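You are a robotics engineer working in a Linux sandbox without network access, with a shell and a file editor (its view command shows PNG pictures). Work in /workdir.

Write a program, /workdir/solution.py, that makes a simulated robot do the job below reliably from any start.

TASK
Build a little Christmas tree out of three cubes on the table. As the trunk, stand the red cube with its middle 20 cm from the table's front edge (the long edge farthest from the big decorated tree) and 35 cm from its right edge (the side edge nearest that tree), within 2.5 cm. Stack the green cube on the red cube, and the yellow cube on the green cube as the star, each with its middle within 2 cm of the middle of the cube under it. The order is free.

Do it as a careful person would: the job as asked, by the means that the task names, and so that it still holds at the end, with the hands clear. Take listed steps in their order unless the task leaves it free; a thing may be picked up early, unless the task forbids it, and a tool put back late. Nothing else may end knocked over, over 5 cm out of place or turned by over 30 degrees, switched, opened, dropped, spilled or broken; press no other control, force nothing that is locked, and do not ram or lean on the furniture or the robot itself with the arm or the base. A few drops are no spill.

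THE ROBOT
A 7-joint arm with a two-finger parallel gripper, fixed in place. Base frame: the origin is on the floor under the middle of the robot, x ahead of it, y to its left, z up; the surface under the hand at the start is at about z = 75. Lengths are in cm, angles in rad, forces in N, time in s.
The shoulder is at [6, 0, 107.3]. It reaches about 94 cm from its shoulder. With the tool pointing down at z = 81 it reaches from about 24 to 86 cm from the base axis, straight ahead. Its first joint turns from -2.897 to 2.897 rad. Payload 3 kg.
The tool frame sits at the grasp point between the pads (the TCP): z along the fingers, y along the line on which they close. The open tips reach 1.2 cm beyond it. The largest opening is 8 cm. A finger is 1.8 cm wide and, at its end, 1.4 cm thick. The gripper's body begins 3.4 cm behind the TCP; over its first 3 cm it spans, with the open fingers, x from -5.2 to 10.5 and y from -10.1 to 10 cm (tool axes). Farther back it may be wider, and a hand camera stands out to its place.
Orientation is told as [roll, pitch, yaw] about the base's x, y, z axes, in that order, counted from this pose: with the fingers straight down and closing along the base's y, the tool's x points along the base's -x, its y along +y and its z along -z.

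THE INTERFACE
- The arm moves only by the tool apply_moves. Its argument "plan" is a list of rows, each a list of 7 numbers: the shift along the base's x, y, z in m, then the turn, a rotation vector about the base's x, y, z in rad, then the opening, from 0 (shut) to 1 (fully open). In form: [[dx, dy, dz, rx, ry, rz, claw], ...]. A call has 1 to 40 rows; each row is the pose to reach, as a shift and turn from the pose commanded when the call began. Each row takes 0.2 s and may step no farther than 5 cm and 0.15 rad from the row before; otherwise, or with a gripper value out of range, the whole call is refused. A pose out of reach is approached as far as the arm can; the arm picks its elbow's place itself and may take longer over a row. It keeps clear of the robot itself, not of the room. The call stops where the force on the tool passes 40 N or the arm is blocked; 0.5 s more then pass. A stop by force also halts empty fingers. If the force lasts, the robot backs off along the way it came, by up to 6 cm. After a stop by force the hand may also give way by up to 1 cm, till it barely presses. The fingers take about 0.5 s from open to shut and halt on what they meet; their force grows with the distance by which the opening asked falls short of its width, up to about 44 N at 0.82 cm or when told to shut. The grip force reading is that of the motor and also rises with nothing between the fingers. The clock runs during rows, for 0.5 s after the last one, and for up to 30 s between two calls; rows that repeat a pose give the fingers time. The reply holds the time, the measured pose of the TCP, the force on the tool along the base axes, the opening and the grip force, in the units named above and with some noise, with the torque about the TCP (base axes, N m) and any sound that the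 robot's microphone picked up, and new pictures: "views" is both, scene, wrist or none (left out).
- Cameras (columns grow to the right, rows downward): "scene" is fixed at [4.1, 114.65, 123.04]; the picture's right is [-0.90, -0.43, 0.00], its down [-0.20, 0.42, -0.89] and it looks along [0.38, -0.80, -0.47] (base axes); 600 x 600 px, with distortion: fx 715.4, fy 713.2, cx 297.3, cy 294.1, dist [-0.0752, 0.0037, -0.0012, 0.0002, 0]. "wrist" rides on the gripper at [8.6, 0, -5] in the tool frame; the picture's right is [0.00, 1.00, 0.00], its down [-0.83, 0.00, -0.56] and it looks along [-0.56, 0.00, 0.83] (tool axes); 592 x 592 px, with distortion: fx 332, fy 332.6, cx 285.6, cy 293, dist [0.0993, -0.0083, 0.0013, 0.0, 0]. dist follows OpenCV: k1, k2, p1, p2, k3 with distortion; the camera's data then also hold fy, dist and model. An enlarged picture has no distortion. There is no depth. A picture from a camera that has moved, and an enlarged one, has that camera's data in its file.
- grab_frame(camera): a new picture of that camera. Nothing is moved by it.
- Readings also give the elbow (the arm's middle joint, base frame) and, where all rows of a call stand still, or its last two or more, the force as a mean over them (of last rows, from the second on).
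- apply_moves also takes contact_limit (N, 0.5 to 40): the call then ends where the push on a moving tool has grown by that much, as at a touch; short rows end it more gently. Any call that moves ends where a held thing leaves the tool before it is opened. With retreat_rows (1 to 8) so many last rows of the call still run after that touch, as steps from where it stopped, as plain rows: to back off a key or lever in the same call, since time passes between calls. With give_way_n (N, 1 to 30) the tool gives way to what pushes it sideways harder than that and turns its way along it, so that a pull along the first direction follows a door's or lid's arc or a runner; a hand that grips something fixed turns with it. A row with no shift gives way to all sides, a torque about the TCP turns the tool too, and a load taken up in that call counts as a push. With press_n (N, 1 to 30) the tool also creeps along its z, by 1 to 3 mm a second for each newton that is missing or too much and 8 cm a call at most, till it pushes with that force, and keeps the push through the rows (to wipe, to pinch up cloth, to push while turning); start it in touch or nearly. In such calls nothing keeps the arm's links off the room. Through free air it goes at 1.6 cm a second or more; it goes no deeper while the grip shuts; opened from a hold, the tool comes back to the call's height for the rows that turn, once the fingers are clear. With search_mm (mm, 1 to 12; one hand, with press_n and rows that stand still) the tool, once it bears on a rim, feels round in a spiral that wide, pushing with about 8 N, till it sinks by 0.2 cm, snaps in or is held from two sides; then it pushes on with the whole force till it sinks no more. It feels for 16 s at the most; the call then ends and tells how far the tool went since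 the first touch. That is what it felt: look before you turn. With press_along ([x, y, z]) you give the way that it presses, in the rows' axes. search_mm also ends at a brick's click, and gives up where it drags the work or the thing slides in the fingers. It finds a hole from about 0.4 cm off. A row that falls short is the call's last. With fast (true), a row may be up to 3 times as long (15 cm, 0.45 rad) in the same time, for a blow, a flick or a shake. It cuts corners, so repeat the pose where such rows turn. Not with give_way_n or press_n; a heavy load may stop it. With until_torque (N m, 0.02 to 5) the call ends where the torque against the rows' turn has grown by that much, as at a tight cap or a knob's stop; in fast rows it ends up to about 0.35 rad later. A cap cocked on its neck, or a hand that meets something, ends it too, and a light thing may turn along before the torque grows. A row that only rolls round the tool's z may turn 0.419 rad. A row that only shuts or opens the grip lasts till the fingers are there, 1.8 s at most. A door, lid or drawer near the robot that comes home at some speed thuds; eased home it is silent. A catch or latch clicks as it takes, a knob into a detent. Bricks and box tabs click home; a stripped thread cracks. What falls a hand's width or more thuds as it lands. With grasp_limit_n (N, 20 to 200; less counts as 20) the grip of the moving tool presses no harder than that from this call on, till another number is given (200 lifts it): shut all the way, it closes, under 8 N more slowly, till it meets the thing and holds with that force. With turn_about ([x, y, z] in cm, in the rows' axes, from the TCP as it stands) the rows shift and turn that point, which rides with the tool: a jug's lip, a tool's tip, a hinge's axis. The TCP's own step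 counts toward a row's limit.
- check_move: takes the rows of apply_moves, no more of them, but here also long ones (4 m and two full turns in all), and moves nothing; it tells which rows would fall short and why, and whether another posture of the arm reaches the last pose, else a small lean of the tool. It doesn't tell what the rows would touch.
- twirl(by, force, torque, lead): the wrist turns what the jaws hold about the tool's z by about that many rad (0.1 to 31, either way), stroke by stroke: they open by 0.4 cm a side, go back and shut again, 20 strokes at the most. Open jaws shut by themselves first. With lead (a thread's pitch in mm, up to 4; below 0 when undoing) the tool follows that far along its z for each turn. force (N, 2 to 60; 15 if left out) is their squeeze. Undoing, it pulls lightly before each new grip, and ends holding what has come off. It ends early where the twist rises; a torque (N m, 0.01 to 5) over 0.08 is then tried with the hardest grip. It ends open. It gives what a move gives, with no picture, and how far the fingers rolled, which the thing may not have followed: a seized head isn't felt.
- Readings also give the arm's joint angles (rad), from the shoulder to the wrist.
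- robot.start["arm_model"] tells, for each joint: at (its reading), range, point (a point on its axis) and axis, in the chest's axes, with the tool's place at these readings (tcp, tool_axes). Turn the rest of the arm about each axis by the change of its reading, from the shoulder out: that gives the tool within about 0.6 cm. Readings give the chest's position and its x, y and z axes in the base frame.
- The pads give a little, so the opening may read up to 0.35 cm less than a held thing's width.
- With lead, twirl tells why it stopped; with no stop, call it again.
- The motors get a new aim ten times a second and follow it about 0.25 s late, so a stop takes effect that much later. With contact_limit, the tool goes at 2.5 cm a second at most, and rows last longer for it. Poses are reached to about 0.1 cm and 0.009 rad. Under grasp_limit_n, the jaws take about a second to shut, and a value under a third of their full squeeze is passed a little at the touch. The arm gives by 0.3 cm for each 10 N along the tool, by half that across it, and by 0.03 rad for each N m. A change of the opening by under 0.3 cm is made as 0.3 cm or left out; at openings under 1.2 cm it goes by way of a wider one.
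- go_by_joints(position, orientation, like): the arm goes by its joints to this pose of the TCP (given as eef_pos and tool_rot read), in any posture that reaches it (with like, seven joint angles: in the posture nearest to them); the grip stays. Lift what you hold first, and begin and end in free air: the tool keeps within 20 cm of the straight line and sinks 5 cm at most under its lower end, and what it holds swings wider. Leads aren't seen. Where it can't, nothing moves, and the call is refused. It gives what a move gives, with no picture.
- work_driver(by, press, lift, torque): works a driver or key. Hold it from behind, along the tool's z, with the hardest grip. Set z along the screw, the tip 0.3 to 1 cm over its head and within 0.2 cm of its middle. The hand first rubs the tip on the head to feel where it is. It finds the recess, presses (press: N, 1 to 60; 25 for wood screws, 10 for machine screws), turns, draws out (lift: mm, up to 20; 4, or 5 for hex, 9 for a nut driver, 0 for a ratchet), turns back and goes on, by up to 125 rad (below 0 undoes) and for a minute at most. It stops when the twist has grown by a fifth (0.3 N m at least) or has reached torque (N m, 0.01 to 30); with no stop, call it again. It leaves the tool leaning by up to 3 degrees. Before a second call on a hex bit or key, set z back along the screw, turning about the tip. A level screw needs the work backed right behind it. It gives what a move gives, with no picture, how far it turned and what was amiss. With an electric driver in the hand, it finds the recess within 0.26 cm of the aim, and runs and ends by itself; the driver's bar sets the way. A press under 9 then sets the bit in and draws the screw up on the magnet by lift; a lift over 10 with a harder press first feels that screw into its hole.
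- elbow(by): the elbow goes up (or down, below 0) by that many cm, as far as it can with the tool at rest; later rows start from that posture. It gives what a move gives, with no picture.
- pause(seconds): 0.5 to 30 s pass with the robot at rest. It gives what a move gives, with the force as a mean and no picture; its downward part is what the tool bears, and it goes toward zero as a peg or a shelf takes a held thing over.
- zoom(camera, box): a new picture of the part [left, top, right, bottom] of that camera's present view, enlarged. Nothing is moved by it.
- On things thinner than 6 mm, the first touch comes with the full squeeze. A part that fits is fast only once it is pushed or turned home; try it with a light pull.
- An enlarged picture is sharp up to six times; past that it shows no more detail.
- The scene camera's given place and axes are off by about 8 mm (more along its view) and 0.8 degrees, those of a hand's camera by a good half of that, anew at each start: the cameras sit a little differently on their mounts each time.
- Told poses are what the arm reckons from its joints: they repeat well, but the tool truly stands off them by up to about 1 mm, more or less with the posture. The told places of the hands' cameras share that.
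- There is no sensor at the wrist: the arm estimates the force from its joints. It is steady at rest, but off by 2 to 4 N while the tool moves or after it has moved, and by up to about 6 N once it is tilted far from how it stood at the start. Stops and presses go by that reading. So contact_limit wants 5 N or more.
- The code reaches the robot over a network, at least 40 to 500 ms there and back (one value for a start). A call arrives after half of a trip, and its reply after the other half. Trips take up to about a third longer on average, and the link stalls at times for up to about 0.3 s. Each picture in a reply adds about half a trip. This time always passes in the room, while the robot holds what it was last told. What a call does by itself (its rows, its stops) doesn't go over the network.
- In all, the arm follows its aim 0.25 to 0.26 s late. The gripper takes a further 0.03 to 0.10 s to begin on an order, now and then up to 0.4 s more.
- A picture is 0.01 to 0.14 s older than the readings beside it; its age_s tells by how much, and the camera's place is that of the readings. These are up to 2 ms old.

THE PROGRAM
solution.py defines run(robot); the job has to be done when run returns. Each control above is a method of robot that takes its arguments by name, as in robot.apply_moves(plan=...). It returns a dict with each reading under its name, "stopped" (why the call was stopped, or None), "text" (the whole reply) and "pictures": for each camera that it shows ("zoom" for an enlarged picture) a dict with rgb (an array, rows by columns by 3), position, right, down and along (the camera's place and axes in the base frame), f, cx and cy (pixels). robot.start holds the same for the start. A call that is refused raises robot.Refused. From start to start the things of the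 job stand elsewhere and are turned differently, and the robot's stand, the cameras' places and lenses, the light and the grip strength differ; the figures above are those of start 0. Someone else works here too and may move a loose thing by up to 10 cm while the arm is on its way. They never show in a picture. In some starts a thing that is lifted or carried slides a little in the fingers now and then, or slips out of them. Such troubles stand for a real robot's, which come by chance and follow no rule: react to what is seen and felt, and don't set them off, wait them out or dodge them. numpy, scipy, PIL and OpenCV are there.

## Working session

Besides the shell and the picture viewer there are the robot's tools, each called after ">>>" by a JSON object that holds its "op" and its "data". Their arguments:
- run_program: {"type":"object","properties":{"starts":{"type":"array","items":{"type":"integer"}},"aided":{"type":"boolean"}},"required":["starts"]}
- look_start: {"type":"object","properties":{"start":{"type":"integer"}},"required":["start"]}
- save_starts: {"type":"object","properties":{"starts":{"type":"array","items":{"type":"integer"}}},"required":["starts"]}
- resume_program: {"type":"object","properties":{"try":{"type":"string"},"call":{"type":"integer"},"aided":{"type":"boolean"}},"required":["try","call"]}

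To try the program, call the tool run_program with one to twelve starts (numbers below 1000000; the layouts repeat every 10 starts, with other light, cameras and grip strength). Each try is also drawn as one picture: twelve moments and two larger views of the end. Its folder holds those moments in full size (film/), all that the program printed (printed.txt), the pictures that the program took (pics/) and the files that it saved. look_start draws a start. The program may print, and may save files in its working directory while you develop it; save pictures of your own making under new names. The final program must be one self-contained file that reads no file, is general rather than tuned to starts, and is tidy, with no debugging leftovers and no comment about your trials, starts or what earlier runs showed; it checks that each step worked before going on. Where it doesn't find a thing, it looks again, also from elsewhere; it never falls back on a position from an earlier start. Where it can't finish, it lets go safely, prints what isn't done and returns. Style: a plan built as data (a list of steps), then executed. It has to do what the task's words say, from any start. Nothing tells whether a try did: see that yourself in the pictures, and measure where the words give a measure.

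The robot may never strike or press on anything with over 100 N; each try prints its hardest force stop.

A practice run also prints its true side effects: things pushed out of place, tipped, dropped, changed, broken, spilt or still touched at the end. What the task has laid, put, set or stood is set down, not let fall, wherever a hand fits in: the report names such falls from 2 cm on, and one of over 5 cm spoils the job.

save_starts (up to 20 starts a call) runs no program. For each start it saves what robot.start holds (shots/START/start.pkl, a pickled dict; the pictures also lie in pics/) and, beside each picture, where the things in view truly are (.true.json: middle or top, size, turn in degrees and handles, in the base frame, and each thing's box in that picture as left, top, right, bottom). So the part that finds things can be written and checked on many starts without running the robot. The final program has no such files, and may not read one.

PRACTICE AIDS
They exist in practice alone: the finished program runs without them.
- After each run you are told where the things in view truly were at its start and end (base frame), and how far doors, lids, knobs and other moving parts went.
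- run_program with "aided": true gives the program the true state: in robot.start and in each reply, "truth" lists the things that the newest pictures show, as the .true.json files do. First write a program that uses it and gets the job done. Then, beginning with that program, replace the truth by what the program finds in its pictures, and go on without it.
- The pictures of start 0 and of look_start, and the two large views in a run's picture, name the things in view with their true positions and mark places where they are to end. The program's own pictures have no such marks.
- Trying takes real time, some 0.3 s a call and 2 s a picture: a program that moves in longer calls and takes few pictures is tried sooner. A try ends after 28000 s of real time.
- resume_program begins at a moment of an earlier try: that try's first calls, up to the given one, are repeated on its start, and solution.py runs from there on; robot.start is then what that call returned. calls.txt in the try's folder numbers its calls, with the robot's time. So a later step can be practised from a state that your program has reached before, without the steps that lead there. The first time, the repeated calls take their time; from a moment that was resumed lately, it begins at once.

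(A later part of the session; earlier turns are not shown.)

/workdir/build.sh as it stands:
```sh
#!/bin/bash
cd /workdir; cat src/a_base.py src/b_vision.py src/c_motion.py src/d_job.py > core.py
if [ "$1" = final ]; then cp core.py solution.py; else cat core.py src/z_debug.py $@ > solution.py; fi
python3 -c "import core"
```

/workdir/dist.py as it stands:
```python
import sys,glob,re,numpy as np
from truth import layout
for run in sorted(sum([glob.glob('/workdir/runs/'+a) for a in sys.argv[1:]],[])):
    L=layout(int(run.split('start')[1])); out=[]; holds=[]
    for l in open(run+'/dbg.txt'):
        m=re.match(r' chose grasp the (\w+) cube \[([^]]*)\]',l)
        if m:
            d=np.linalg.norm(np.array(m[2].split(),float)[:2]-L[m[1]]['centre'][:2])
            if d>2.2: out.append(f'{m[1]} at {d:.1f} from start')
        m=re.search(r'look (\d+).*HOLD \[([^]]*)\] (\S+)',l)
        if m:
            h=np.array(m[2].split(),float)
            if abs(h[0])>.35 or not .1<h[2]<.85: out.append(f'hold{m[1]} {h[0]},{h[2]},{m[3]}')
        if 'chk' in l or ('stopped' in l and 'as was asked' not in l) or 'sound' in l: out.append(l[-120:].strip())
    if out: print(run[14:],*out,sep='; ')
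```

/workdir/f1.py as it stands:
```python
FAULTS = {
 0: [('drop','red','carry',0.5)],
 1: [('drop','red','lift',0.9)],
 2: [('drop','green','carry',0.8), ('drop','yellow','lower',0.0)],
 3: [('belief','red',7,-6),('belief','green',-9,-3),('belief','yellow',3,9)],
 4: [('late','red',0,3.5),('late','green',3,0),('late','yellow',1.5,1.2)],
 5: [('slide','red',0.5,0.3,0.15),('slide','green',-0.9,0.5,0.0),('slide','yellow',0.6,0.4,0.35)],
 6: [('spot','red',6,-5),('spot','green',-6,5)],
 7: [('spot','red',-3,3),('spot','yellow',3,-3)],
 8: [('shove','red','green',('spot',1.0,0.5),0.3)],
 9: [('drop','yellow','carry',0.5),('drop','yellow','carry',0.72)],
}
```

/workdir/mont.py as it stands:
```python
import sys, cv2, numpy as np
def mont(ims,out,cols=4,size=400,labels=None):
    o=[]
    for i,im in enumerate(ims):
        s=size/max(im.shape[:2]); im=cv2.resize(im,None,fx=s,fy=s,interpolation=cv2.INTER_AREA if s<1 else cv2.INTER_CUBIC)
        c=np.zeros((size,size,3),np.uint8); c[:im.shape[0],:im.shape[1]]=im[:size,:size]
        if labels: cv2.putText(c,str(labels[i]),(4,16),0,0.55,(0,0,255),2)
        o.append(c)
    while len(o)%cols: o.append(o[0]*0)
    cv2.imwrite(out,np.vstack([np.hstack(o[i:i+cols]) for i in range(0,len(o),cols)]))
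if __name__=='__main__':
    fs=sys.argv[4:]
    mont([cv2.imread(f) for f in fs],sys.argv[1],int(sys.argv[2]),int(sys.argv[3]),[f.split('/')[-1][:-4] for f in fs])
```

>>> {"op": "run_program", "data": {"starts": [30,31,32,33,34,35,36,37,38,39], "aided": true}}

```text
start 30: the program ran to its end; ended at 127 s after 75 calls; force stops 0; side effects: none; picture: runs/011_start30/film.png
truly, at the start (base frame, cm): cube middle [29.2, 75.6, 76.5], turned -64.0 degrees; table front edge top [7.1, 63.6, 75.0], turned -45.0 degrees; cube middle [59.8, 48.5, 76.5], turned -167.0 degrees; cube middle [47.9, 56.1, 76.5], turned -58.0 degrees; cube middle [22.3, 73.8, 76.5], turned -45.0 degrees
truly, at the end (base frame, cm): cube middle [38.0, 43.0, 76.5], turned -45.0 degrees; table front edge top [7.1, 63.6, 75.0], turned -45.0 degrees; cube middle [37.9, 43.0, 79.5], turned -136.0 degrees; cube middle [37.9, 43.0, 82.5], turned -46.0 degrees; cube middle [22.3, 73.8, 76.5], turned -45.0 degrees
truly, parts that move: read key slides from 0 (shut) to 2 (open) mm: -0 at the start, -0 to -0 on the way, -0 at the end; turntable key slides from 0 (shut) to 2 (open) mm: -0 at the start, -0 to -0 on the way, -0 at the end
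Done: the red, green and yellow cubes stand stacked at the trunk's place.

start 31: the program ran to its end; ended at 112 s after 76 calls; force stops 0; side effects: none; picture: runs/011_start31/film.png
truly, at the start (base frame, cm): cube middle [32.1, 82.6, 76.5], turned -62.0 degrees; table front edge top [3.5, 67.2, 75.0], turned -45.0 degrees; cube middle [62.7, 56.8, 76.5], turned -21.0 degrees; cube middle [47.0, 70.1, 76.5], turned 125.0 degrees
truly, at the end (base frame, cm): cube middle [34.6, 46.3, 76.5], turned -45.0 degrees; table front edge top [3.5, 67.2, 75.0], turned -45.0 degrees; cube middle [34.7, 46.4, 79.5], turned -46.0 degrees; cube middle [34.9, 46.4, 82.5], turned 135.0 degrees
truly, parts that move: read key slides from 0 (shut) to 2 (open) mm: -0 at the start, -0 to -0 on the way, -0 at the end
Done: the red, green and yellow cubes stand stacked at the trunk's place.

start 32: the program ran to its end; ended at 112 s after 73 calls; force stops 0; side effects: none; picture: runs/011_start32/film.png
truly, at the start (base frame, cm): cube middle [41.9, 69.1, 76.5], turned 44.0 degrees; cube middle [61.4, 56.0, 76.5], turned -81.0 degrees; cube middle [53.5, 58.9, 76.5], turned -41.0 degrees
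truly, at the end (base frame, cm): cube middle [41.3, 46.7, 76.5], turned 45.0 degrees; cube middle [41.3, 46.7, 79.5], turned -45.0 degrees; cube middle [41.3, 46.8, 82.5], turned -45.0 degrees
Done: the red, green and yellow cubes stand stacked at the trunk's place.

start 33: the program ran to its end; ended at 140 s after 74 calls; force stops 0; side effects: none; picture: runs/011_start33/film.png
truly, at the start (base frame, cm): cube middle [33.4, 69.5, 76.5], turned 123.0 degrees; table front edge top [7.0, 63.6, 75.0], turned -45.0 degrees; cube middle [59.0, 50.2, 76.5], turned 68.0 degrees; cube middle [47.7, 58.9, 76.5], turned -17.0 degrees; barrel plug middle [68.4, 58.9, 75.5], turned 153.0 degrees
truly, at the end (base frame, cm): cube middle [37.9, 43.2, 76.5], turned 135.0 degrees; table front edge top [7.0, 63.6, 75.0], turned -45.0 degrees; cube middle [37.9, 43.3, 79.5], turned 45.0 degrees; cube middle [38.1, 43.4, 82.5], turned -45.0 degrees
Done: the red, green and yellow cubes stand stacked at the trunk's place.

start 34: the program ran to its end; ended at 119 s after 73 calls; force stops 0; side effects: none; picture: runs/011_start34/film.png
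truly, at the start (base frame, cm): cube middle [38.1, 67.4, 76.5], turned -68.0 degrees; cube middle [65.8, 45.7, 76.5], turned -21.0 degrees; cube middle [58.0, 50.1, 76.5], turned -23.0 degrees
truly, at the end (base frame, cm): cube middle [44.9, 43.1, 76.5], turned -44.0 degrees; cube middle [45.0, 43.1, 79.5], turned -44.0 degrees; cube middle [45.0, 43.1, 82.5], turned -43.0 degrees; cube middle [29.2, 68.8, 76.5], turned -45.0 degrees
Done: the red, green and yellow cubes stand stacked at the trunk's place.

start 35: the program ran to its end; ended at 109 s after 71 calls; force stops 0; side effects: none; picture: runs/011_start35/film.png
truly, at the start (base frame, cm): cube middle [37.4, 78.6, 76.5], turned -33.0 degrees; table front edge top [10.6, 67.2, 75.0], turned -45.0 degrees; cube middle [61.4, 61.1, 76.5], turned 80.0 degrees; cube middle [48.8, 68.2, 76.5], turned 27.0 degrees; cube middle [31.2, 77.9, 76.5], turned -45.0 degrees
truly, at the end (base frame, cm): cube middle [41.4, 46.1, 76.5], turned -45.0 degrees; table front edge top [10.6, 67.2, 75.0], turned -45.0 degrees; cube middle [41.4, 46.1, 79.5], turned 45.0 degrees; cube middle [41.4, 46.1, 82.5], turned 45.0 degrees; cube middle [31.2, 77.9, 76.5], turned -45.0 degrees
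truly, parts that move: read key slides from 0 (shut) to 2 (open) mm: -0 at the start, -0 to -0 on the way, -0 at the end
Done: the red, green and yellow cubes stand stacked at the trunk's place.

start 36: the program ran to its end; ended at 102 s after 72 calls; force stops 0; side effects: none; picture: runs/011_start36/film.png
truly, at the start (base frame, cm): cube middle [36.2, 69.4, 76.5], turned -147.0 degrees; cube middle [58.6, 53.4, 76.5], turned 72.0 degrees; cube middle [43.1, 62.7, 76.5], turned -23.0 degrees
truly, at the end (base frame, cm): cube middle [41.5, 46.4, 76.5], turned -135.0 degrees; cube middle [41.6, 46.5, 79.5], turned 46.0 degrees; cube middle [41.6, 46.5, 82.5], turned -44.0 degrees; cube middle [24.9, 71.6, 76.5], turned -45.0 degrees
Done: the red, green and yellow cubes stand stacked at the trunk's place.

start 37: the program ran to its end; ended at 101 s after 72 calls; force stops 0; side effects: none; picture: runs/011_start37/film.png
truly, at the start (base frame, cm): cube middle [46.5, 59.6, 76.5], turned -152.0 degrees; table front edge top [17.7, 46.0, 75.0], turned -45.0 degrees; cube middle [75.9, 36.5, 76.5], turned 112.0 degrees; cube middle [59.2, 48.0, 76.5], turned -15.0 degrees; cube middle [39.2, 57.6, 76.5], turned -45.0 degrees
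truly, at the end (base frame, cm): cube middle [48.6, 25.1, 76.5], turned -135.0 degrees; table front edge top [17.7, 46.0, 75.0], turned -45.0 degrees; cube middle [48.7, 25.1, 79.5], turned 135.0 degrees; cube middle [48.7, 25.2, 82.5], turned -45.0 degrees; cube middle [39.2, 57.6, 76.5], turned -45.0 degrees
Done: the red, green and yellow cubes stand stacked at the trunk's place.

start 38: the program ran to its end; ended at 102 s after 76 calls; force stops 0; side effects: none; picture: runs/011_start38/film.png
truly, at the start (base frame, cm): cube middle [43.3, 73.3, 76.5], turned -32.0 degrees; table front edge top [10.6, 67.2, 75.0], turned -45.0 degrees; cube middle [65.0, 56.6, 76.5], turned -160.0 degrees; cube middle [59.8, 58.4, 76.5], turned -51.0 degrees
truly, at the end (base frame, cm): cube middle [41.6, 46.8, 76.5], turned -45.0 degrees; table front edge top [10.6, 67.2, 75.0], turned -45.0 degrees; cube middle [41.6, 47.0, 79.5], turned -135.0 degrees; cube middle [41.6, 47.1, 82.5], turned -46.0 degrees; cube middle [30.6, 77.3, 76.5], turned -45.0 degrees
Done: the red, green and yellow cubes stand stacked at the trunk's place.

start 39: the program ran to its end; ended at 103 s after 70 calls; force stops 0; side effects: none; picture: runs/011_start39/film.png
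truly, at the start (base frame, cm): cube middle [37.5, 69.1, 76.5], turned -38.0 degrees; table front edge top [10.6, 67.2, 75.0], turned -45.0 degrees; cube middle [62.0, 49.0, 76.5], turned -21.0 degrees; cube middle [55.9, 51.1, 76.5], turned -130.0 degrees; cube middle [25.4, 72.1, 76.5], turned -45.0 degrees
truly, at the end (base frame, cm): cube middle [41.2, 46.7, 76.5], turned -45.0 degrees; table front edge top [10.6, 67.2, 75.0], turned -45.0 degrees; cube middle [41.1, 46.7, 79.5], turned -45.0 degrees; cube middle [41.2, 46.8, 82.5], turned -134.0 degrees; cube middle [25.4, 72.1, 76.5], turned -45.0 degrees
Done: the red, green and yellow cubes stand stacked at the trunk's place.
```

```bash
cd /workdir && python3 dist.py '011*'; echo 'TAKE_STOCK[:] = [(Builder.free_hand,), (Builder.survey,), (Builder.measure_spot,)]' >> src/y_faults.py && ./build.sh src/y_faults.py f1.py && python3 -c "import solution"
```

```text
011_start31; hold6 0.48,0.72,0.50; hold7 0.41,0.73,0.50; hold8 0.47,0.69,0.50
011_start33; hold20 0.38,0.12,-0.00
011_start35; hold6 -0.2,0.91,-0.40
```

>>> {"op": "run_program", "data": {"starts": [40,41,42,43,44,45,46,47,48,49], "aided": true}}

```text
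start 40: the program ran to its end; ended at 138 s after 93 calls; force stops 0; side effects: none; picture: runs/012_start40/film.png
truly, at the start (base frame, cm): cube middle [29.2, 75.6, 76.5], turned -64.0 degrees; table front edge top [7.0, 63.6, 75.0], turned -45.0 degrees; cube middle [59.8, 48.5, 76.5], turned -167.0 degrees; cube middle [47.9, 56.2, 76.5], turned -58.0 degrees; cube middle [22.3, 73.8, 76.5], turned -45.0 degrees
truly, at the end (base frame, cm): cube middle [38.0, 43.1, 76.5], turned -45.0 degrees; cube middle [38.1, 43.2, 79.5], turned -135.0 degrees; cube middle [38.1, 43.3, 82.5], turned -46.0 degrees; cube middle [22.3, 73.8, 76.5], turned -45.0 degrees
truly, parts that move: read key slides from 0 (shut) to 2 (open) mm: -0 at the start, -0 to -0 on the way, -0 at the end; turntable key slides from 0 (shut) to 2 (open) mm: -0 at the start, -0 to -0 on the way, -0 at the end
FAULT ('drop', 'red', 'carry', 0.5)
Trouble: the red cube has left the fingers
Done: the red, green and yellow cubes stand stacked at the trunk's place.

start 41: the program ran to its end; ended at 187 s after 119 calls; force stops 0; side effects: none; picture: runs/012_start41/film.png
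truly, at the start (base frame, cm): cube middle [32.1, 82.6, 76.5], turned -62.0 degrees; table front edge top [3.5, 67.2, 75.0], turned -45.0 degrees; cube middle [62.7, 56.8, 76.5], turned -21.0 degrees; cube middle [47.0, 70.1, 76.5], turned 125.0 degrees
truly, at the end (base frame, cm): cube middle [34.1, 46.6, 76.5], turned -45.0 degrees; table front edge top [3.5, 67.2, 75.0], turned -45.0 degrees; cube middle [34.2, 46.7, 79.5], turned -44.0 degrees; cube middle [34.1, 46.8, 82.5], turned 136.0 degrees
truly, parts that move: read key slides from 0 (shut) to 2 (open) mm: -0 at the start, -0 to -0 on the way, -0 at the end; turntable key slides from 0 (shut) to 2 (open) mm: -0 at the start, -0 to -0 on the way, -0 at the end; turntable plate turns from 0 (shut) to 360 (open) degrees: 0 at the start, 0 to 0 on the way, 0 at the end
Trouble: the hand has no room or reach to grasp the red cube
FAULT ('drop', 'red', 'lift', 0.9)
Trouble: the red cube has left the fingers
Done: the red, green and yellow cubes stand stacked at the trunk's place.

start 42: the program ran to its end; ended at 138 s after 92 calls; force stops 0; side effects: none; picture: runs/012_start42/film.png
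truly, at the start (base frame, cm): cube middle [41.9, 69.1, 76.5], turned 44.0 degrees; cube middle [61.4, 56.0, 76.5], turned -81.0 degrees; cube middle [53.5, 58.9, 76.5], turned -41.0 degrees
truly, at the end (base frame, cm): cube middle [41.5, 46.4, 76.5], turned 45.0 degrees; cube middle [41.4, 46.5, 79.5], turned -45.0 degrees; cube middle [41.7, 46.5, 82.5], turned -45.0 degrees
FAULT ('drop', 'green', 'carry', 0.8)
Trouble: the green cube has left the fingers
FAULT ('drop', 'yellow', 'lower', 0.0)
Done: the red, green and yellow cubes stand stacked at the trunk's place.

start 43: the program ran to its end; ended at 126 s after 84 calls; force stops 0; side effects: none; picture: runs/012_start43/film.png
truly, at the start (base frame, cm): cube middle [33.4, 69.5, 76.5], turned 123.0 degrees; table front edge top [7.1, 63.6, 75.0], turned -45.0 degrees; cube middle [59.0, 50.2, 76.5], turned 68.0 degrees; cube middle [47.7, 58.9, 76.5], turned -17.0 degrees; barrel plug middle [68.4, 58.8, 75.5], turned 153.0 degrees
truly, at the end (base frame, cm): cube middle [37.3, 43.2, 76.5], turned 136.0 degrees; table front edge top [7.1, 63.6, 75.0], turned -45.0 degrees; cube middle [37.3, 43.3, 79.5], turned 46.0 degrees; cube middle [37.3, 43.2, 82.5], turned -44.0 degrees
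FAULT ('belief', 'red', 7, -6)
FAULT ('belief', 'green', -9, -3)
FAULT ('belief', 'yellow', 3, 9)
Done: the red, green and yellow cubes stand stacked at the trunk's place.

start 44: the program ran to its end; ended at 143 s after 96 calls; force stops 0; side effects: none; picture: runs/012_start44/film.png
truly, at the start (base frame, cm): cube middle [38.1, 67.4, 76.5], turned -68.0 degrees; table front edge top [14.1, 63.6, 75.0], turned -45.0 degrees; cube middle [65.7, 45.7, 76.5], turned -21.0 degrees; cube middle [58.0, 50.1, 76.5], turned -22.0 degrees; cube middle [29.2, 68.8, 76.5], turned -45.0 degrees
truly, at the end (base frame, cm): cube middle [44.9, 42.9, 76.5], turned -45.0 degrees; table front edge top [14.1, 63.6, 75.0], turned -45.0 degrees; cube middle [45.0, 42.9, 79.5], turned -45.0 degrees; cube middle [45.0, 43.0, 82.5], turned -46.0 degrees; cube middle [29.2, 68.8, 76.5], turned -45.0 degrees
FAULT ('late', 'red', 0, 3.5)
FAULT ('late', 'green', 3, 0)
FAULT ('late', 'yellow', 1.5, 1.2)
Done: the red, green and yellow cubes stand stacked at the trunk's place.

start 45: the program ran to its end; ended at 123 s after 85 calls; force stops 0; side effects: none; picture: runs/012_start45/film.png
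truly, at the start (base frame, cm): cube middle [37.4, 78.6, 76.5], turned -33.0 degrees; table front edge top [10.6, 67.2, 75.0], turned -45.0 degrees; cube middle [61.4, 61.1, 76.5], turned 80.0 degrees; cube middle [48.8, 68.2, 76.5], turned 27.0 degrees
truly, at the end (base frame, cm): cube middle [41.4, 46.2, 76.5], turned -45.0 degrees; table front edge top [10.6, 67.2, 75.0], turned -45.0 degrees; cube middle [41.3, 46.3, 79.5], turned 45.0 degrees; cube middle [41.3, 46.4, 82.5], turned 44.0 degrees; cube middle [31.2, 77.9, 76.5], turned -45.0 degrees
truly, parts that move: read key slides from 0 (shut) to 2 (open) mm: -0 at the start, -0 to -0 on the way, -0 at the end
FAULT ('slide', 'red', 0.5, 0.3, 0.15)
FAULT ('slide', 'green', -0.9, 0.5, 0.0)
FAULT ('slide', 'yellow', 0.6, 0.4, 0.35)
Done: the red, green and yellow cubes stand stacked at the trunk's place.

start 46: the program ran to its end; ended at 158 s after 120 calls; force stops 0; side effects: none; picture: runs/012_start46/film.png
truly, at the start (base frame, cm): cube middle [36.2, 69.4, 76.5], turned -147.0 degrees; table front edge top [10.6, 67.2, 75.0], turned -45.0 degrees; cube middle [58.6, 53.4, 76.5], turned 72.0 degrees; cube middle [43.1, 62.7, 76.5], turned -23.0 degrees
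truly, at the end (base frame, cm): cube middle [41.4, 46.7, 76.5], turned -135.0 degrees; table front edge top [10.6, 67.2, 75.0], turned -45.0 degrees; cube middle [41.3, 46.7, 79.5], turned 46.0 degrees; cube middle [41.4, 46.7, 82.5], turned -44.0 degrees; cube middle [24.9, 71.6, 76.5], turned -45.0 degrees
truly, parts that move: read key slides from 0 (shut) to 2 (open) mm: -0 at the start, -0 to -0 on the way, -0 at the end
FAULT ('spot', 'red', 6, -5)
FAULT ('spot', 'green', -6, 5)
Trouble: what the green cube should stand on is not in place
Done: the red, green and yellow cubes stand stacked at the trunk's place.

start 47: the program ran to its end; ended at 233 s after 162 calls; force stops 0; side effects: none; picture: runs/012_start47/film.png
truly, at the start (base frame, cm): cube middle [46.4, 59.6, 76.5], turned -151.0 degrees; table front edge top [17.7, 46.0, 75.0], turned -45.0 degrees; cube middle [75.9, 36.5, 76.5], turned 112.0 degrees; cube middle [59.2, 48.0, 76.5], turned -15.0 degrees; cube middle [39.2, 57.6, 76.5], turned -45.0 degrees
truly, at the end (base frame, cm): cube middle [48.4, 25.5, 76.5], turned -135.0 degrees; table front edge top [17.7, 46.0, 75.0], turned -45.0 degrees; cube middle [48.5, 25.5, 79.5], turned 136.0 degrees; cube middle [48.6, 25.6, 82.5], turned -44.0 degrees; cube middle [39.2, 57.6, 76.5], turned -45.0 degrees
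truly, parts that move: read key slides from 0 (shut) to 2 (open) mm: -0 at the start, -0 to -0 on the way, -0 at the end
FAULT ('spot', 'red', -3, 3)
FAULT ('spot', 'yellow', 3, -3)
Trouble: what the yellow cube should stand on is not in place
Done: the red, green and yellow cubes stand stacked at the trunk's place.

start 48: the program ran to its end; ended at 215 s after 140 calls; force stops 0; side effects: none; picture: runs/012_start48/film.png
truly, at the start (base frame, cm): cube middle [43.3, 73.3, 76.5], turned -32.0 degrees; table front edge top [10.6, 67.2, 75.0], turned -45.0 degrees; cube middle [65.0, 56.6, 76.5], turned -160.0 degrees; cube middle [59.8, 58.4, 76.5], turned -51.0 degrees
truly, at the end (base frame, cm): cube middle [41.3, 46.6, 76.5], turned -45.0 degrees; cube middle [41.4, 46.6, 79.5], turned -135.0 degrees; cube middle [41.5, 46.6, 82.5], turned -45.0 degrees; cube middle [30.6, 77.3, 76.5], turned -45.0 degrees
FAULT ('shove', 'red', 'green', ('spot', 1.0, 0.5), 0.3)
Trouble: the arm fell short of its goal
Trouble: the arm fell short of its goal
Done: the red, green and yellow cubes stand stacked at the trunk's place.

start 49: the program ran to its end; ended at 307 s after 161 calls; force stops 0; side effects: none; picture: runs/012_start49/film.png
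truly, at the start (base frame, cm): cube middle [37.5, 69.1, 76.5], turned -38.0 degrees; table front edge top [10.6, 67.2, 75.0], turned -45.0 degrees; cube middle [62.0, 49.0, 76.5], turned -21.0 degrees; cube middle [55.9, 51.1, 76.5], turned -130.0 degrees
truly, at the end (base frame, cm): cube middle [41.7, 46.4, 76.5], turned -46.0 degrees; table front edge top [10.6, 67.2, 75.0], turned -45.0 degrees; cube middle [41.7, 46.3, 79.5], turned -46.0 degrees; cube middle [41.7, 46.4, 82.5], turned 51.0 degrees; cube middle [25.4, 72.1, 76.5], turned -45.0 degrees
truly, parts that move: read key slides from 0 (shut) to 2 (open) mm: -0 at the start, -0 to -0 on the way, -0 at the end
FAULT ('drop', 'yellow', 'carry', 0.5)
Trouble: the yellow cube has left the fingers
FAULT ('drop', 'yellow', 'carry', 0.72)
Trouble: the yellow cube has left the fingers
Trouble: the yellow cube could not be grasped
Done: the red, green and yellow cubes stand stacked at the trunk's place.
```

```bash
cd /workdir && grep -n -m1 -B40 -A22 "no room or reach" runs/012_start41/dbg.txt | cut -c1-230
```

```text
1-## free hand
2-## survey
3-   mv 14  t 4.5 [27.55, 45.15, 109.98] [0.0, 0.3, 1.124] F [-0.1, -3.3, 0.3] gap 8.01 0.0
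4- look 0 red [32.03 82.75 76.5 ] 26 err[-0.07  0.15  0.  ] -2d; yellow [46.82 70.29 76.5 ] 37 err[-0.18  0.19  0.  ] 2d; blue [26.01 80.09 76.5 ] -45 err[-6.09 -2.51  0.  ] 17d
5- spot None
6-   mv 9  t 8.2 [43.46, 29.97, 109.99] [0.0, 0.401, 0.681] F [-0.9, -2.2, 0.6] gap 8.01 0.1
7- look 1 green [62.62 56.9  76.5 ] -23 err[-0.08  0.1   0.  ] -2d
8- spot (array([34.1 , 46.64, 76.5 ]), np.float64(45.1))
9-## measure spot
10-   mv 5  t 10.6 [41.13, 32.55, 99.06] [-0.001, 0.45, 0.737] F [-0.4, -2.3, 0.5] gap 8.01 0.0
11- look 2 
12- spot (array([34.11, 46.61, 76.5 ]), np.float64(45.1))
13-## pick red
14-   chk would fall short: row 11 (row 11: the arm is stretched; short by 3.3 cm and 5.672 rad; another posture of the arm reaches the last pose)
15-   chk would fall short: row 11 (row 11: the arm is stretched; short by 3.3 cm and 5.672 rad; another posture of the arm reaches the last pose)
16-   chk would fall short: row 11 (row 11: the arm is stretched; short by 3.3 cm and 5.672 rad; another posture of the arm reaches the last pose)
17-   chk would fall short: row 12 (row 12: the arm is stretched; short by 3.1 cm and 5.585 rad; another posture of the arm reaches the last pose)
18-   chk would fall short: row 12 (row 12: the arm is stretched; short by 3.1 cm and 5.585 rad; another posture of the arm reaches the last pose)
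19-   chk would fall short: row 12 (row 12: the arm is stretched; short by 3.1 cm and 5.585 rad; another posture of the arm reaches the last pose)
20-   chk would fall short: row 11 (row 11: the arm is stretched; short by 3.4 cm and 5.341 rad; another posture of the arm reaches the last pose)
21-   chk would fall short: row 11 (row 11: the arm is stretched; short by 3.4 cm and 5.341 rad; another posture of the arm reaches the last pose)
22-   chk would fall short: row 11 (row 11: the arm is stretched; short by 3.4 cm and 5.341 rad; another posture of the arm reaches the last pose)
23-   chk would fall short: row 11 (row 11: the arm is stretched; short by 3.3 cm and 5.288 rad; another posture of the arm reaches the last pose)
24-   chk would fall short: row 11 (row 11: the arm is stretched; short by 3.3 cm and 5.288 rad; another posture of the arm reaches the last pose)
25-   chk would fall short: row 11 (row 11: the arm is stretched; short by 3.1 cm and 5.253 rad; another posture of the arm reaches the last pose)
26-   chk would fall short: row 11 (row 11: the arm is stretched; short by 3.3 cm and 5.288 rad; another posture of the arm reaches the last pose)
27-   chk would fall short: row 11 (row 11: the arm is stretched; short by 3.1 cm and 5.253 rad; another posture of the arm reaches the last pose)
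28-   chk would fall short: row 11 (row 11: the arm is stretched; short by 3.1 cm and 5.253 rad; another posture of the arm reaches the last pose)
29:## Trouble: the hand has no room or reach to grasp the red cube
30-## free hand
31-## survey
32-   mv 7  t 18.8 [27.41, 35.5, 90.98] [-0.002, 0.0, 1.033] F [0.3, -2.5, 2.2] gap 8.01 0.0
33- look 3 yellow [46.83 70.25 76.5 ] 34 err[-0.17  0.15  0.  ] -1d
34-   mv 8  t 22.3 [35.99, 40.0, 110.04] [0.0, 0.3, 0.925] F [-1.2, -2.2, -1.0] gap 8.01 0.0
35- look 4 green [62.5 56.8 76.5] -21 err[-0.2  0.   0. ] -0d; yellow [46.85 70.38 76.5 ] 35 err[-0.15  0.28  0.  ] 0d; blue [26.02 80.22 76.5 ] -45 err[-6.08 -2.38  0.  ] 17d
36-   mv 9  t 25.6 [48.66, 22.06, 109.95] [-0.004, 0.396, 0.48] F [-0.8, -1.9, 1.3] gap 8.01 0.0
37- look 5 
38-   mv 17  t 30.3 [10.62, 49.81, 110.0] [0.004, 0.208, 1.478] F [-1.2, -2.2, 0.1] gap 8.01 0.1
39- look 6 red [31.93 82.55 76.5 ] 28 err[-0.17 -0.05  0.  ] -0d; yellow [46.65 70.11 76.5 ] 35 err[-0.35  0.01  0.  ] -0d; blue [25.94 79.92 76.5 ] -42 err[-6.16 -2.68  0.  ] 20d
40-## measure spot
41-## pick red
42- chose grasp the red cube [31.66 82.33 77.13] twist 2.56 pitch 0.50 gap 7.0 spare 0.2 room 0.68 skew 0.20
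43-   mv 14  t 35.2 [19.92, 67.76, 96.32] [0.003, 0.358, 2.721] F [-0.5, -1.7, 0.9] gap 6.99 0.0
44-   mv 13  t 38.5 [31.63, 82.31, 84.14] [-0.002, 0.496, -2.463] F [-0.3, -1.8, 3.1] gap 6.99 0.0
45- look 7 red [32.1  82.57 76.5 ] 28 err[ 0.   -0.03  0.  ] 0d; blue [26.19 79.91 76.5 ] 44 err[-0.01  0.01  0.  ] -1d
46- chose grasp the red cube [31.84 82.35 77.13] twist 2.56 pitch 0.50 gap 7.0 spare 0.1 room 0.68 skew 0.20
47-   mv 2  t 40.8 [31.84, 82.32, 82.05] [0.002, 0.508, -2.445] F [0.7, -1.9, 3.7] gap 6.99 0.1
48-   mv 13 T t 44.2 [31.87, 82.38, 77.19] [0.0, 0.499, -2.452] F [1.1, -0.7, 2.7] gap 6.99 0.0
49- look 8 red [32.09 82.6  76.5 ] 28 err[-0.01 -0.    0.  ] -0d; blue [26.28 79.94 76.5 ] -45 err[0.08 0.04 0.  ] 0d
50-   mv 4  t 47.0 [31.86, 82.38, 77.19] [0.0, 0.499, -2.452] F [1.0, -0.7, 2.8] gap 2.94 33.2
51-!! FAULT ('drop', 'red', 'lift', 0.9)
```

```bash
cd /workdir && grep -n -B12 -A6 "fell short of its" runs/012_start48/dbg.txt | cut -c1-420
```

```text
37- look 7 red [43.38 73.37 76.5 ] -32 err[0.08 0.07 0.  ] 0d
38- chose grasp the red cube [43.33 73.29 77.  ] twist -0.08 pitch -0.20 gap 7.0 spare 1.3 room 2.00 skew 0.00
39-   mv 2  t 50.2 [43.31, 73.23, 82.02] [0.0, -0.204, 1.014] F [0.7, 0.6, 1.0] gap 6.95 0.0
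40-   mv 13 T t 53.9 [43.35, 73.28, 76.98] [-0.002, -0.199, 1.021] F [1.6, 0.8, 0.9] gap 6.95 0.0
41- look 8 red [43.33 73.34 76.5 ] -32 err[0.03 0.04 0.  ] -0d
42-   mv 4  t 56.6 [43.34, 73.3, 77.01] [0.0, -0.199, 1.021] F [1.6, 0.7, 0.9] gap 2.96 34.2
43-   mv 4  t 58.2 [43.34, 73.3, 81.67] [0.0, -0.199, 1.021] F [1.3, 0.1, -0.5] gap 2.96 33.5
44- look 9  HOLD [0.12 0.   0.35] -0.20 err[-0.08 -0.14  0.11] tilt0
45-## place red
46- chose set the red cube down [41.28 46.44 76.86] twist -0.13 pitch -0.20 gap 5.0 spare 24.6 room 2.00 
47-   mv 15  t 63.0 [41.27, 46.45, 81.56] [0.005, -0.201, 0.79] F [1.0, 2.1, 1.5] gap 2.96 33.3
48-   mv 3  t 64.4 [41.37, 46.6, 79.92] [-0.002, -0.209, 0.784] F [-2.6, -3.7, 26.9] gap 2.96 33.5
49:## Trouble: the arm fell short of its goal
50-## free hand
51- chose set the red cube down [45.88 57.53 76.86] twist -0.18 pitch -0.20 gap 5.0 spare 13.2 room 2.00 
52-   mv 2  t 65.9 [41.31, 46.47, 80.16] [-0.003, -0.196, 0.785] F [1.3, 0.1, -0.9] gap 2.96 34.1
53:## Trouble: the arm fell short of its goal
54-## free hand
55- chose set the red cube down [49.77 54.92 76.86] twist -0.11 pitch -0.20 gap 5.0 spare 13.1 room 2.00 
56-   mv 2  t 67.4 [41.32, 46.35, 81.54] [-0.003, -0.196, 0.785] F [1.3, 1.2, 0.1] gap 2.96 34.6
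57-   mv 7  t 69.6 [49.77, 55.03, 81.63] [-0.002, -0.201, 0.787] F [1.0, -0.5, 0.7] gap 2.96 34.1
58-   mv 3  t 71.0 [49.75, 54.92, 78.58] [-0.002, -0.202, 0.786] F [0.4, 0.4, 0.5] gap 2.96 33.9
59- look 10  HOLD [0.11 0.   0.43] -0.20 err[-0.06 -0.1   0.04] tilt0
```

```bash
cd /workdir && awk '/0.72\)/{f=1} f' runs/012_start49/dbg.txt | cut -c1-250 | head -120
```

```text
!! FAULT ('drop', 'yellow', 'carry', 0.72)
   mv 7  t 156.9 [42.04, 46.64, 84.54] [0.005, 0.196, 0.787] F [2.2, -0.7, -0.8] gap 0.0 16.2
 look 24 red [41.75 46.42 76.5 ] 45 err[0.05 0.02 0.  ] -0d; green [41.81 46.34 79.5 ] 44 err[0.11 0.04 0.  ] -1d HOLD [0.25 0.   0.39] 0.20 err[0.11 0.11 4.71] tilt0
## Trouble: the yellow cube has left the fingers
## free hand
   mv 4  t 159.8 [42.0, 46.64, 90.0] [0.003, 0.196, 0.787] F [1.9, 0.7, -2.5] gap 0.0 17.0
## survey
   mv 6  t 163.1 [33.7, 35.99, 91.0] [-0.001, 0.005, 0.916] F [0.9, -0.2, -0.6] gap 7.99 0.0
 look 25 red [41.78 46.37 76.5 ] -43 err[ 0.08 -0.03  0.  ] 2d; green [41.94 46.35 79.5 ] 45 err[0.24 0.05 0.  ] -0d
   mv 8  t 167.2 [40.31, 36.45, 110.02] [0.002, 0.302, 0.814] F [0.8, 0.0, -1.8] gap 7.99 0.1
 look 26 green [41.97 46.33 79.5 ] -45 err[0.27 0.03 0.  ] 0d; yellow [42.93 45.72 82.5 ] 43 err[ 1.23 -0.58  3.  ] -2d; blue [25.94 72.07 76.5 ] 44 err[-18.26  23.87   0.  ] -16d
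## measure spot
## pick yellow
 chose grasp the yellow cube [42.93 45.72 82.85] twist 1.43 pitch 0.00 gap 7.0 spare 21.7 room 1.82 skew 0.00
   mv 17  t 174.6 [42.89, 45.67, 89.83] [-0.002, -0.003, 2.314] F [1.7, 0.0, -0.3] gap 7.0 0.1
 look 27 red [41.71 46.53 76.5 ] 43 err[0.01 0.13 0.  ] -2d; yellow [44.19 48.3  76.5 ] 44 err[-0.01  0.1   0.  ] -16d; blue [25.69 72.44 76.5 ] 40 err[0.29 0.34 0.  ] -5d; green [41.69 46.41 79.5 ] 44 err[-0.01  0.11  0.  ] -1d
 chose grasp the yellow cube [44.44 48.55 77.13] twist -0.13 pitch 0.50 gap 7.0 spare 7.3 room 1.63 skew 0.00
   mv 18  t 182.5 [44.49, 48.54, 87.03] [0.002, 0.499, 0.77] F [1.0, -0.2, -2.1] gap 7.0 0.0
   mv 2  t 183.8 [44.43, 48.53, 84.14] [0.002, 0.499, 0.771] F [0.9, -1.7, -0.9] gap 7.0 0.0
 look 28 yellow [44.29 48.25 76.5 ] 44 err[0.09 0.05 0.  ] -16d; green [41.8  46.37 79.5 ] 44 err[0.1  0.07 0.  ] -1d
 chose grasp the yellow cube [44.48 48.42 77.11] twist -0.14 pitch 0.40 gap 7.0 spare 9.6 room 1.32 skew 0.00
   mv 3  t 188.3 [44.48, 48.47, 82.11] [-0.002, 0.4, 0.761] F [1.0, -0.1, -0.8] gap 7.0 0.1
   mv 13 T t 191.9 [44.47, 48.42, 77.08] [-0.002, 0.4, 0.761] F [1.6, -0.6, -1.8] gap 7.0 0.0
 look 29 green [41.77 46.41 79.5 ] 45 err[0.07 0.11 0.  ] -0d
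   mv 4  t 194.7 [44.48, 48.43, 84.12] [-0.002, 0.4, 0.761] F [1.5, -0.2, -1.4] gap 7.0 0.0
 look 30 yellow [44.3  48.26 76.5 ] 44 err[0.1  0.06 0.  ] -16d; green [41.81 46.38 79.5 ] 44 err[0.11 0.08 0.  ] -1d
 chose grasp the yellow cube [44.48 48.44 77.11] twist -0.13 pitch 0.40 gap 7.0 spare 9.6 room 1.33 skew 0.00
   mv 2  t 199.2 [44.49, 48.44, 82.09] [-0.002, 0.399, 0.769] F [0.1, -1.0, -0.2] gap 7.0 0.0
   mv 13 T t 202.8 [44.5, 48.42, 77.11] [0.007, 0.403, 0.771] F [2.1, -1.5, -1.2] gap 7.0 0.0
 look 31 green [41.77 46.4  79.5 ] 45 err[0.07 0.1  0.  ] -0d
   mv 4  t 205.5 [44.43, 48.41, 84.17] [-0.002, 0.398, 0.768] F [0.7, -0.4, -2.8] gap 7.0 0.0
 look 32 yellow [44.3  48.23 76.5 ] 44 err[0.1  0.03 0.  ] -16d; green [41.82 46.36 79.5 ] 45 err[0.12 0.06 0.  ] -0d
 chose grasp the yellow cube [44.49 48.41 77.11] twist -0.13 pitch 0.40 gap 7.0 spare 9.6 room 1.31 skew 0.00
   mv 2  t 209.8 [44.52, 48.42, 82.12] [-0.002, 0.398, 0.768] F [2.2, -0.2, -2.0] gap 7.0 0.0
   mv 13 T t 213.4 [44.49, 48.4, 77.06] [0.007, 0.402, 0.771] F [1.0, -0.2, -0.3] gap 7.0 0.0
 look 33 green [41.76 46.4  79.5 ] 45 err[0.06 0.1  0.  ] -0d
   mv 4  t 216.1 [44.53, 48.43, 84.14] [-0.002, 0.398, 0.768] F [1.5, 0.0, -1.6] gap 7.0 0.1
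 look 34 yellow [44.28 48.21 76.5 ] 44 err[0.08 0.01 0.  ] -16d; green [41.81 46.35 79.5 ] -45 err[0.11 0.05 0.  ] 0d
 chose grasp the yellow cube [44.47 48.39 77.11] twist -0.13 pitch 0.40 gap 7.0 spare 9.6 room 1.29 skew 0.00
   mv 2  t 221.4 [44.42, 48.36, 82.1] [-0.002, 0.4, 0.768] F [1.3, -0.5, -0.9] gap 7.0 0.0
   mv 13 T t 224.9 [44.51, 48.41, 77.09] [-0.002, 0.4, 0.768] F [1.3, -0.1, -0.7] gap 7.0 0.0
 look 35 green [41.76 46.41 79.5 ] 45 err[0.06 0.11 0.  ] -0d
   mv 4  t 227.6 [44.43, 48.4, 84.15] [-0.002, 0.398, 0.768] F [1.5, -0.8, -0.9] gap 7.0 0.2
 look 36 yellow [44.28 48.25 76.5 ] 44 err[0.08 0.05 0.  ] -16d; green [41.79 46.38 79.5 ] 45 err[0.09 0.08 0.  ] -0d
 chose grasp the yellow cube [44.46 48.43 77.11] twist -0.13 pitch 0.40 gap 7.0 spare 9.6 room 1.31 skew 0.00
   mv 2  t 233.4 [44.48, 48.45, 82.11] [0.007, 0.403, 0.78] F [1.2, -1.4, -1.8] gap 7.0 0.2
   mv 13 T t 237.0 [44.49, 48.43, 77.08] [-0.002, 0.401, 0.768] F [1.3, -0.4, -0.4] gap 7.0 0.1
 look 37 green [41.77 46.4  79.5 ] 45 err[0.07 0.1  0.  ] -0d
   mv 4  t 239.6 [44.45, 48.4, 84.14] [-0.002, 0.4, 0.771] F [1.7, 0.0, -2.2] gap 7.0 0.0
 look 38 yellow [44.29 48.25 76.5 ] 45 err[0.09 0.05 0.  ] -15d; green [41.8  46.39 79.5 ] 45 err[0.1  0.09 0.  ] -0d
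## Trouble: the yellow cube could not be grasped
## free hand
   mv 4  t 243.1 [44.4, 48.39, 89.99] [-0.002, 0.4, 0.773] F [1.1, -1.0, -1.8] gap 7.0 0.1
## survey
   mv 7  t 246.9 [33.7, 36.09, 90.93] [0.004, -0.002, 0.913] F [1.0, -0.3, -1.5] gap 7.99 0.1
 look 39 red [41.75 46.35 76.5 ] -43 err[ 0.05 -0.05  0.  ] 2d; green [41.9  46.32 79.5 ] -45 err[0.2  0.02 0.  ] 0d
   mv 8  t 251.0 [40.31, 36.36, 109.99] [-0.005, 0.299, 0.817] F [1.8, -0.7, -1.5] gap 7.99 0.0
 look 40 green [41.97 46.33 79.5 ] 44 err[0.27 0.03 0.  ] -1d; yellow [42.91 45.72 82.5 ] 44 err[ 1.21 -0.58  3.  ] -1d; blue [25.94 72.02 76.5 ] 44 err[-18.26  23.82   0.  ] -16d
## measure spot
## pick yellow
 chose grasp the yellow cube [42.91 45.72 82.85] twist 1.45 pitch 0.00 gap 7.0 spare 21.7 room 1.82 skew 0.00
   mv 18  t 258.7 [42.94, 45.75, 89.89] [0.005, 0.005, 2.341] F [1.0, -0.4, 0.0] gap 7.0 0.0
 look 41 red [41.72 46.64 76.5 ] 44 err[0.02 0.24 0.  ] -1d; yellow [44.18 48.31 76.5 ] 44 err[-0.02  0.11  0.  ] -16d; blue [25.58 72.55 76.5 ] 41 err[0.18 0.45 0.  ] -4d; green [41.69 46.4  79.5 ] 44 err[-0.01  0.1   0.  ] -1d
 chose grasp the yellow cube [44.36 48.49 77.11] twist 3.02 pitch -0.40 gap 7.0 spare 9.6 room 1.35 skew 0.00
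   mv 18  t 266.7 [44.32, 48.45, 87.05] [-0.007, -0.403, -2.363] F [1.2, -1.0, -1.0] gap 7.0 0.1
   mv 2  t 268.0 [44.36, 48.48, 84.1] [0.002, -0.4, -2.367] F [0.4, -1.3, -1.4] gap 7.0 0.0
 look 42 yellow [44.1  48.22 76.5 ] 43 err[-0.1   0.02  0.  ] -17d; green [41.55 46.23 79.5 ] 44 err[-0.15 -0.07  0.  ] -1d
 chose grasp the yellow cube [44.29 48.4  77.11] twist 2.98 pitch -0.40 gap 7.0 spare 9.7 room 1.44 skew 0.00
   mv 2  t 272.7 [44.35, 48.44, 82.05] [0.004, -0.401, -2.398] F [1.7, -1.2, -2.1] gap 7.0 0.0
   mv 13 T t 276.3 [44.29, 48.39, 77.15] [0.003, -0.4, -2.396] F [1.5, -1.0, -1.0] gap 7.0 0.1
 look 43 yellow [44.01 48.1  76.5 ] 44 err[-0.19 -0.1   0.  ] -16d
   mv 4  t 279.4 [44.29, 48.39, 77.17] [0.002, -0.4, -2.396] F [1.5, -1.0, -0.9] gap 2.96 21.1
   mv 4  t 281.1 [44.24, 48.43, 81.89] [0.002, -0.4, -2.396] F [1.0, -1.0, -2.3] gap 2.96 20.8
 look 44 red [41.61 46.37 76.5 ] 45 err[-0.09 -0.03  0.  ] 1d HOLD [-0.1   0.    0.81] -0.40 err[-0.16 -0.15 -0.02] tilt90
## place yellow
 chose set the yellow cube down [41.84 46.52 83.21] twist 3.00 pitch -0.40 gap 5.0 spare 13.2 room 1.25 
   mv 3  t 284.6 [44.28, 48.37, 85.04] [0.004, -0.401, -2.398] F [2.7, -0.7, -2.0] gap 2.96 21.1
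   mv 3  t 286.2 [41.85, 46.52, 84.9] [-0.001, -0.396, -2.372] F [1.7, -1.3, -0.7] gap 2.96 20.9
 look 45 red [41.63 46.39 76.5 ] 43 err[-0.07 -0.01  0.  ] -1d; green [41.61 46.24 79.5 ] 43 err[-0.09 -0.06  0.  ] -1d HOLD [-0.07  0.    0.79] -0.40 err[-0.12 -0.14  0.  ] tilt90
 chose set the yellow cube down [41.88 46.49 83.2 ] twist 2.98 pitch -0.40 gap 5.0 spare 13.2 room 1.25 
   mv 19 T t 292.1 [41.86, 46.56, 83.15] [-0.002, -0.398, -2.381] F [0.8, -0.3, 1.2] gap 2.96 21.3 stopped in row 15: the force on the tool changed by as much as was asked; the commanded pose now lies on the row's line, as far along as the tool got
 look 46 red [41.67 46.41 76.5 ] 44 err[-0.03  0.01  0.  ] -0d; green [41.71 46.3  79.5 ] 44 err[0.01 0.   0.  ] 0d HOLD [-0.07  0.    0.78] -0.40 err[-0.11 -0.09 -0.05] tilt90
   mv 4  t 295.4 [41.86, 46.56, 83.15] [-0.002, -0.398, -2.381] F [0.9, -0.3, -0.2] gap 4.96 0.1
   mv 6  t 297.5 [41.85, 46.55, 89.99] [-0.002, -0.396, -2.381] F [0.8, -1.4, -2.2] gap 4.96 0.0
## inspect yellow
   mv 17  t 301.9 [37.75, 41.28, 90.48] [-0.009, -0.203, 2.41] F [1.5, -0.7, -1.0] gap 7.96 0.2
   mv 17  t 306.2 [33.76, 36.02, 91.0] [0.005, -0.002, 0.915] F [1.3, 0.6, -0.2] gap 7.96 0.0
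 look 47 red [41.71 46.34 76.5 ] -43 err[ 0.01 -0.06  0.  ] 3d; green [41.76 46.23 79.5 ] -45 err[ 0.06 -0.07  0.  ] 1d; yellow [41.87 46.52 82.5 ] 45 err[0.17 0.12 0.  ] -6d
## Done: the red, green and yellow cubes stand stacked at the trunk's place.
mount [-0.25 -0.16 -0.37] cpu 58.603651851
```

```bash
cd /workdir && python3 show.py f 012_start49:26,28,29,43
```

```text
(no output)
```

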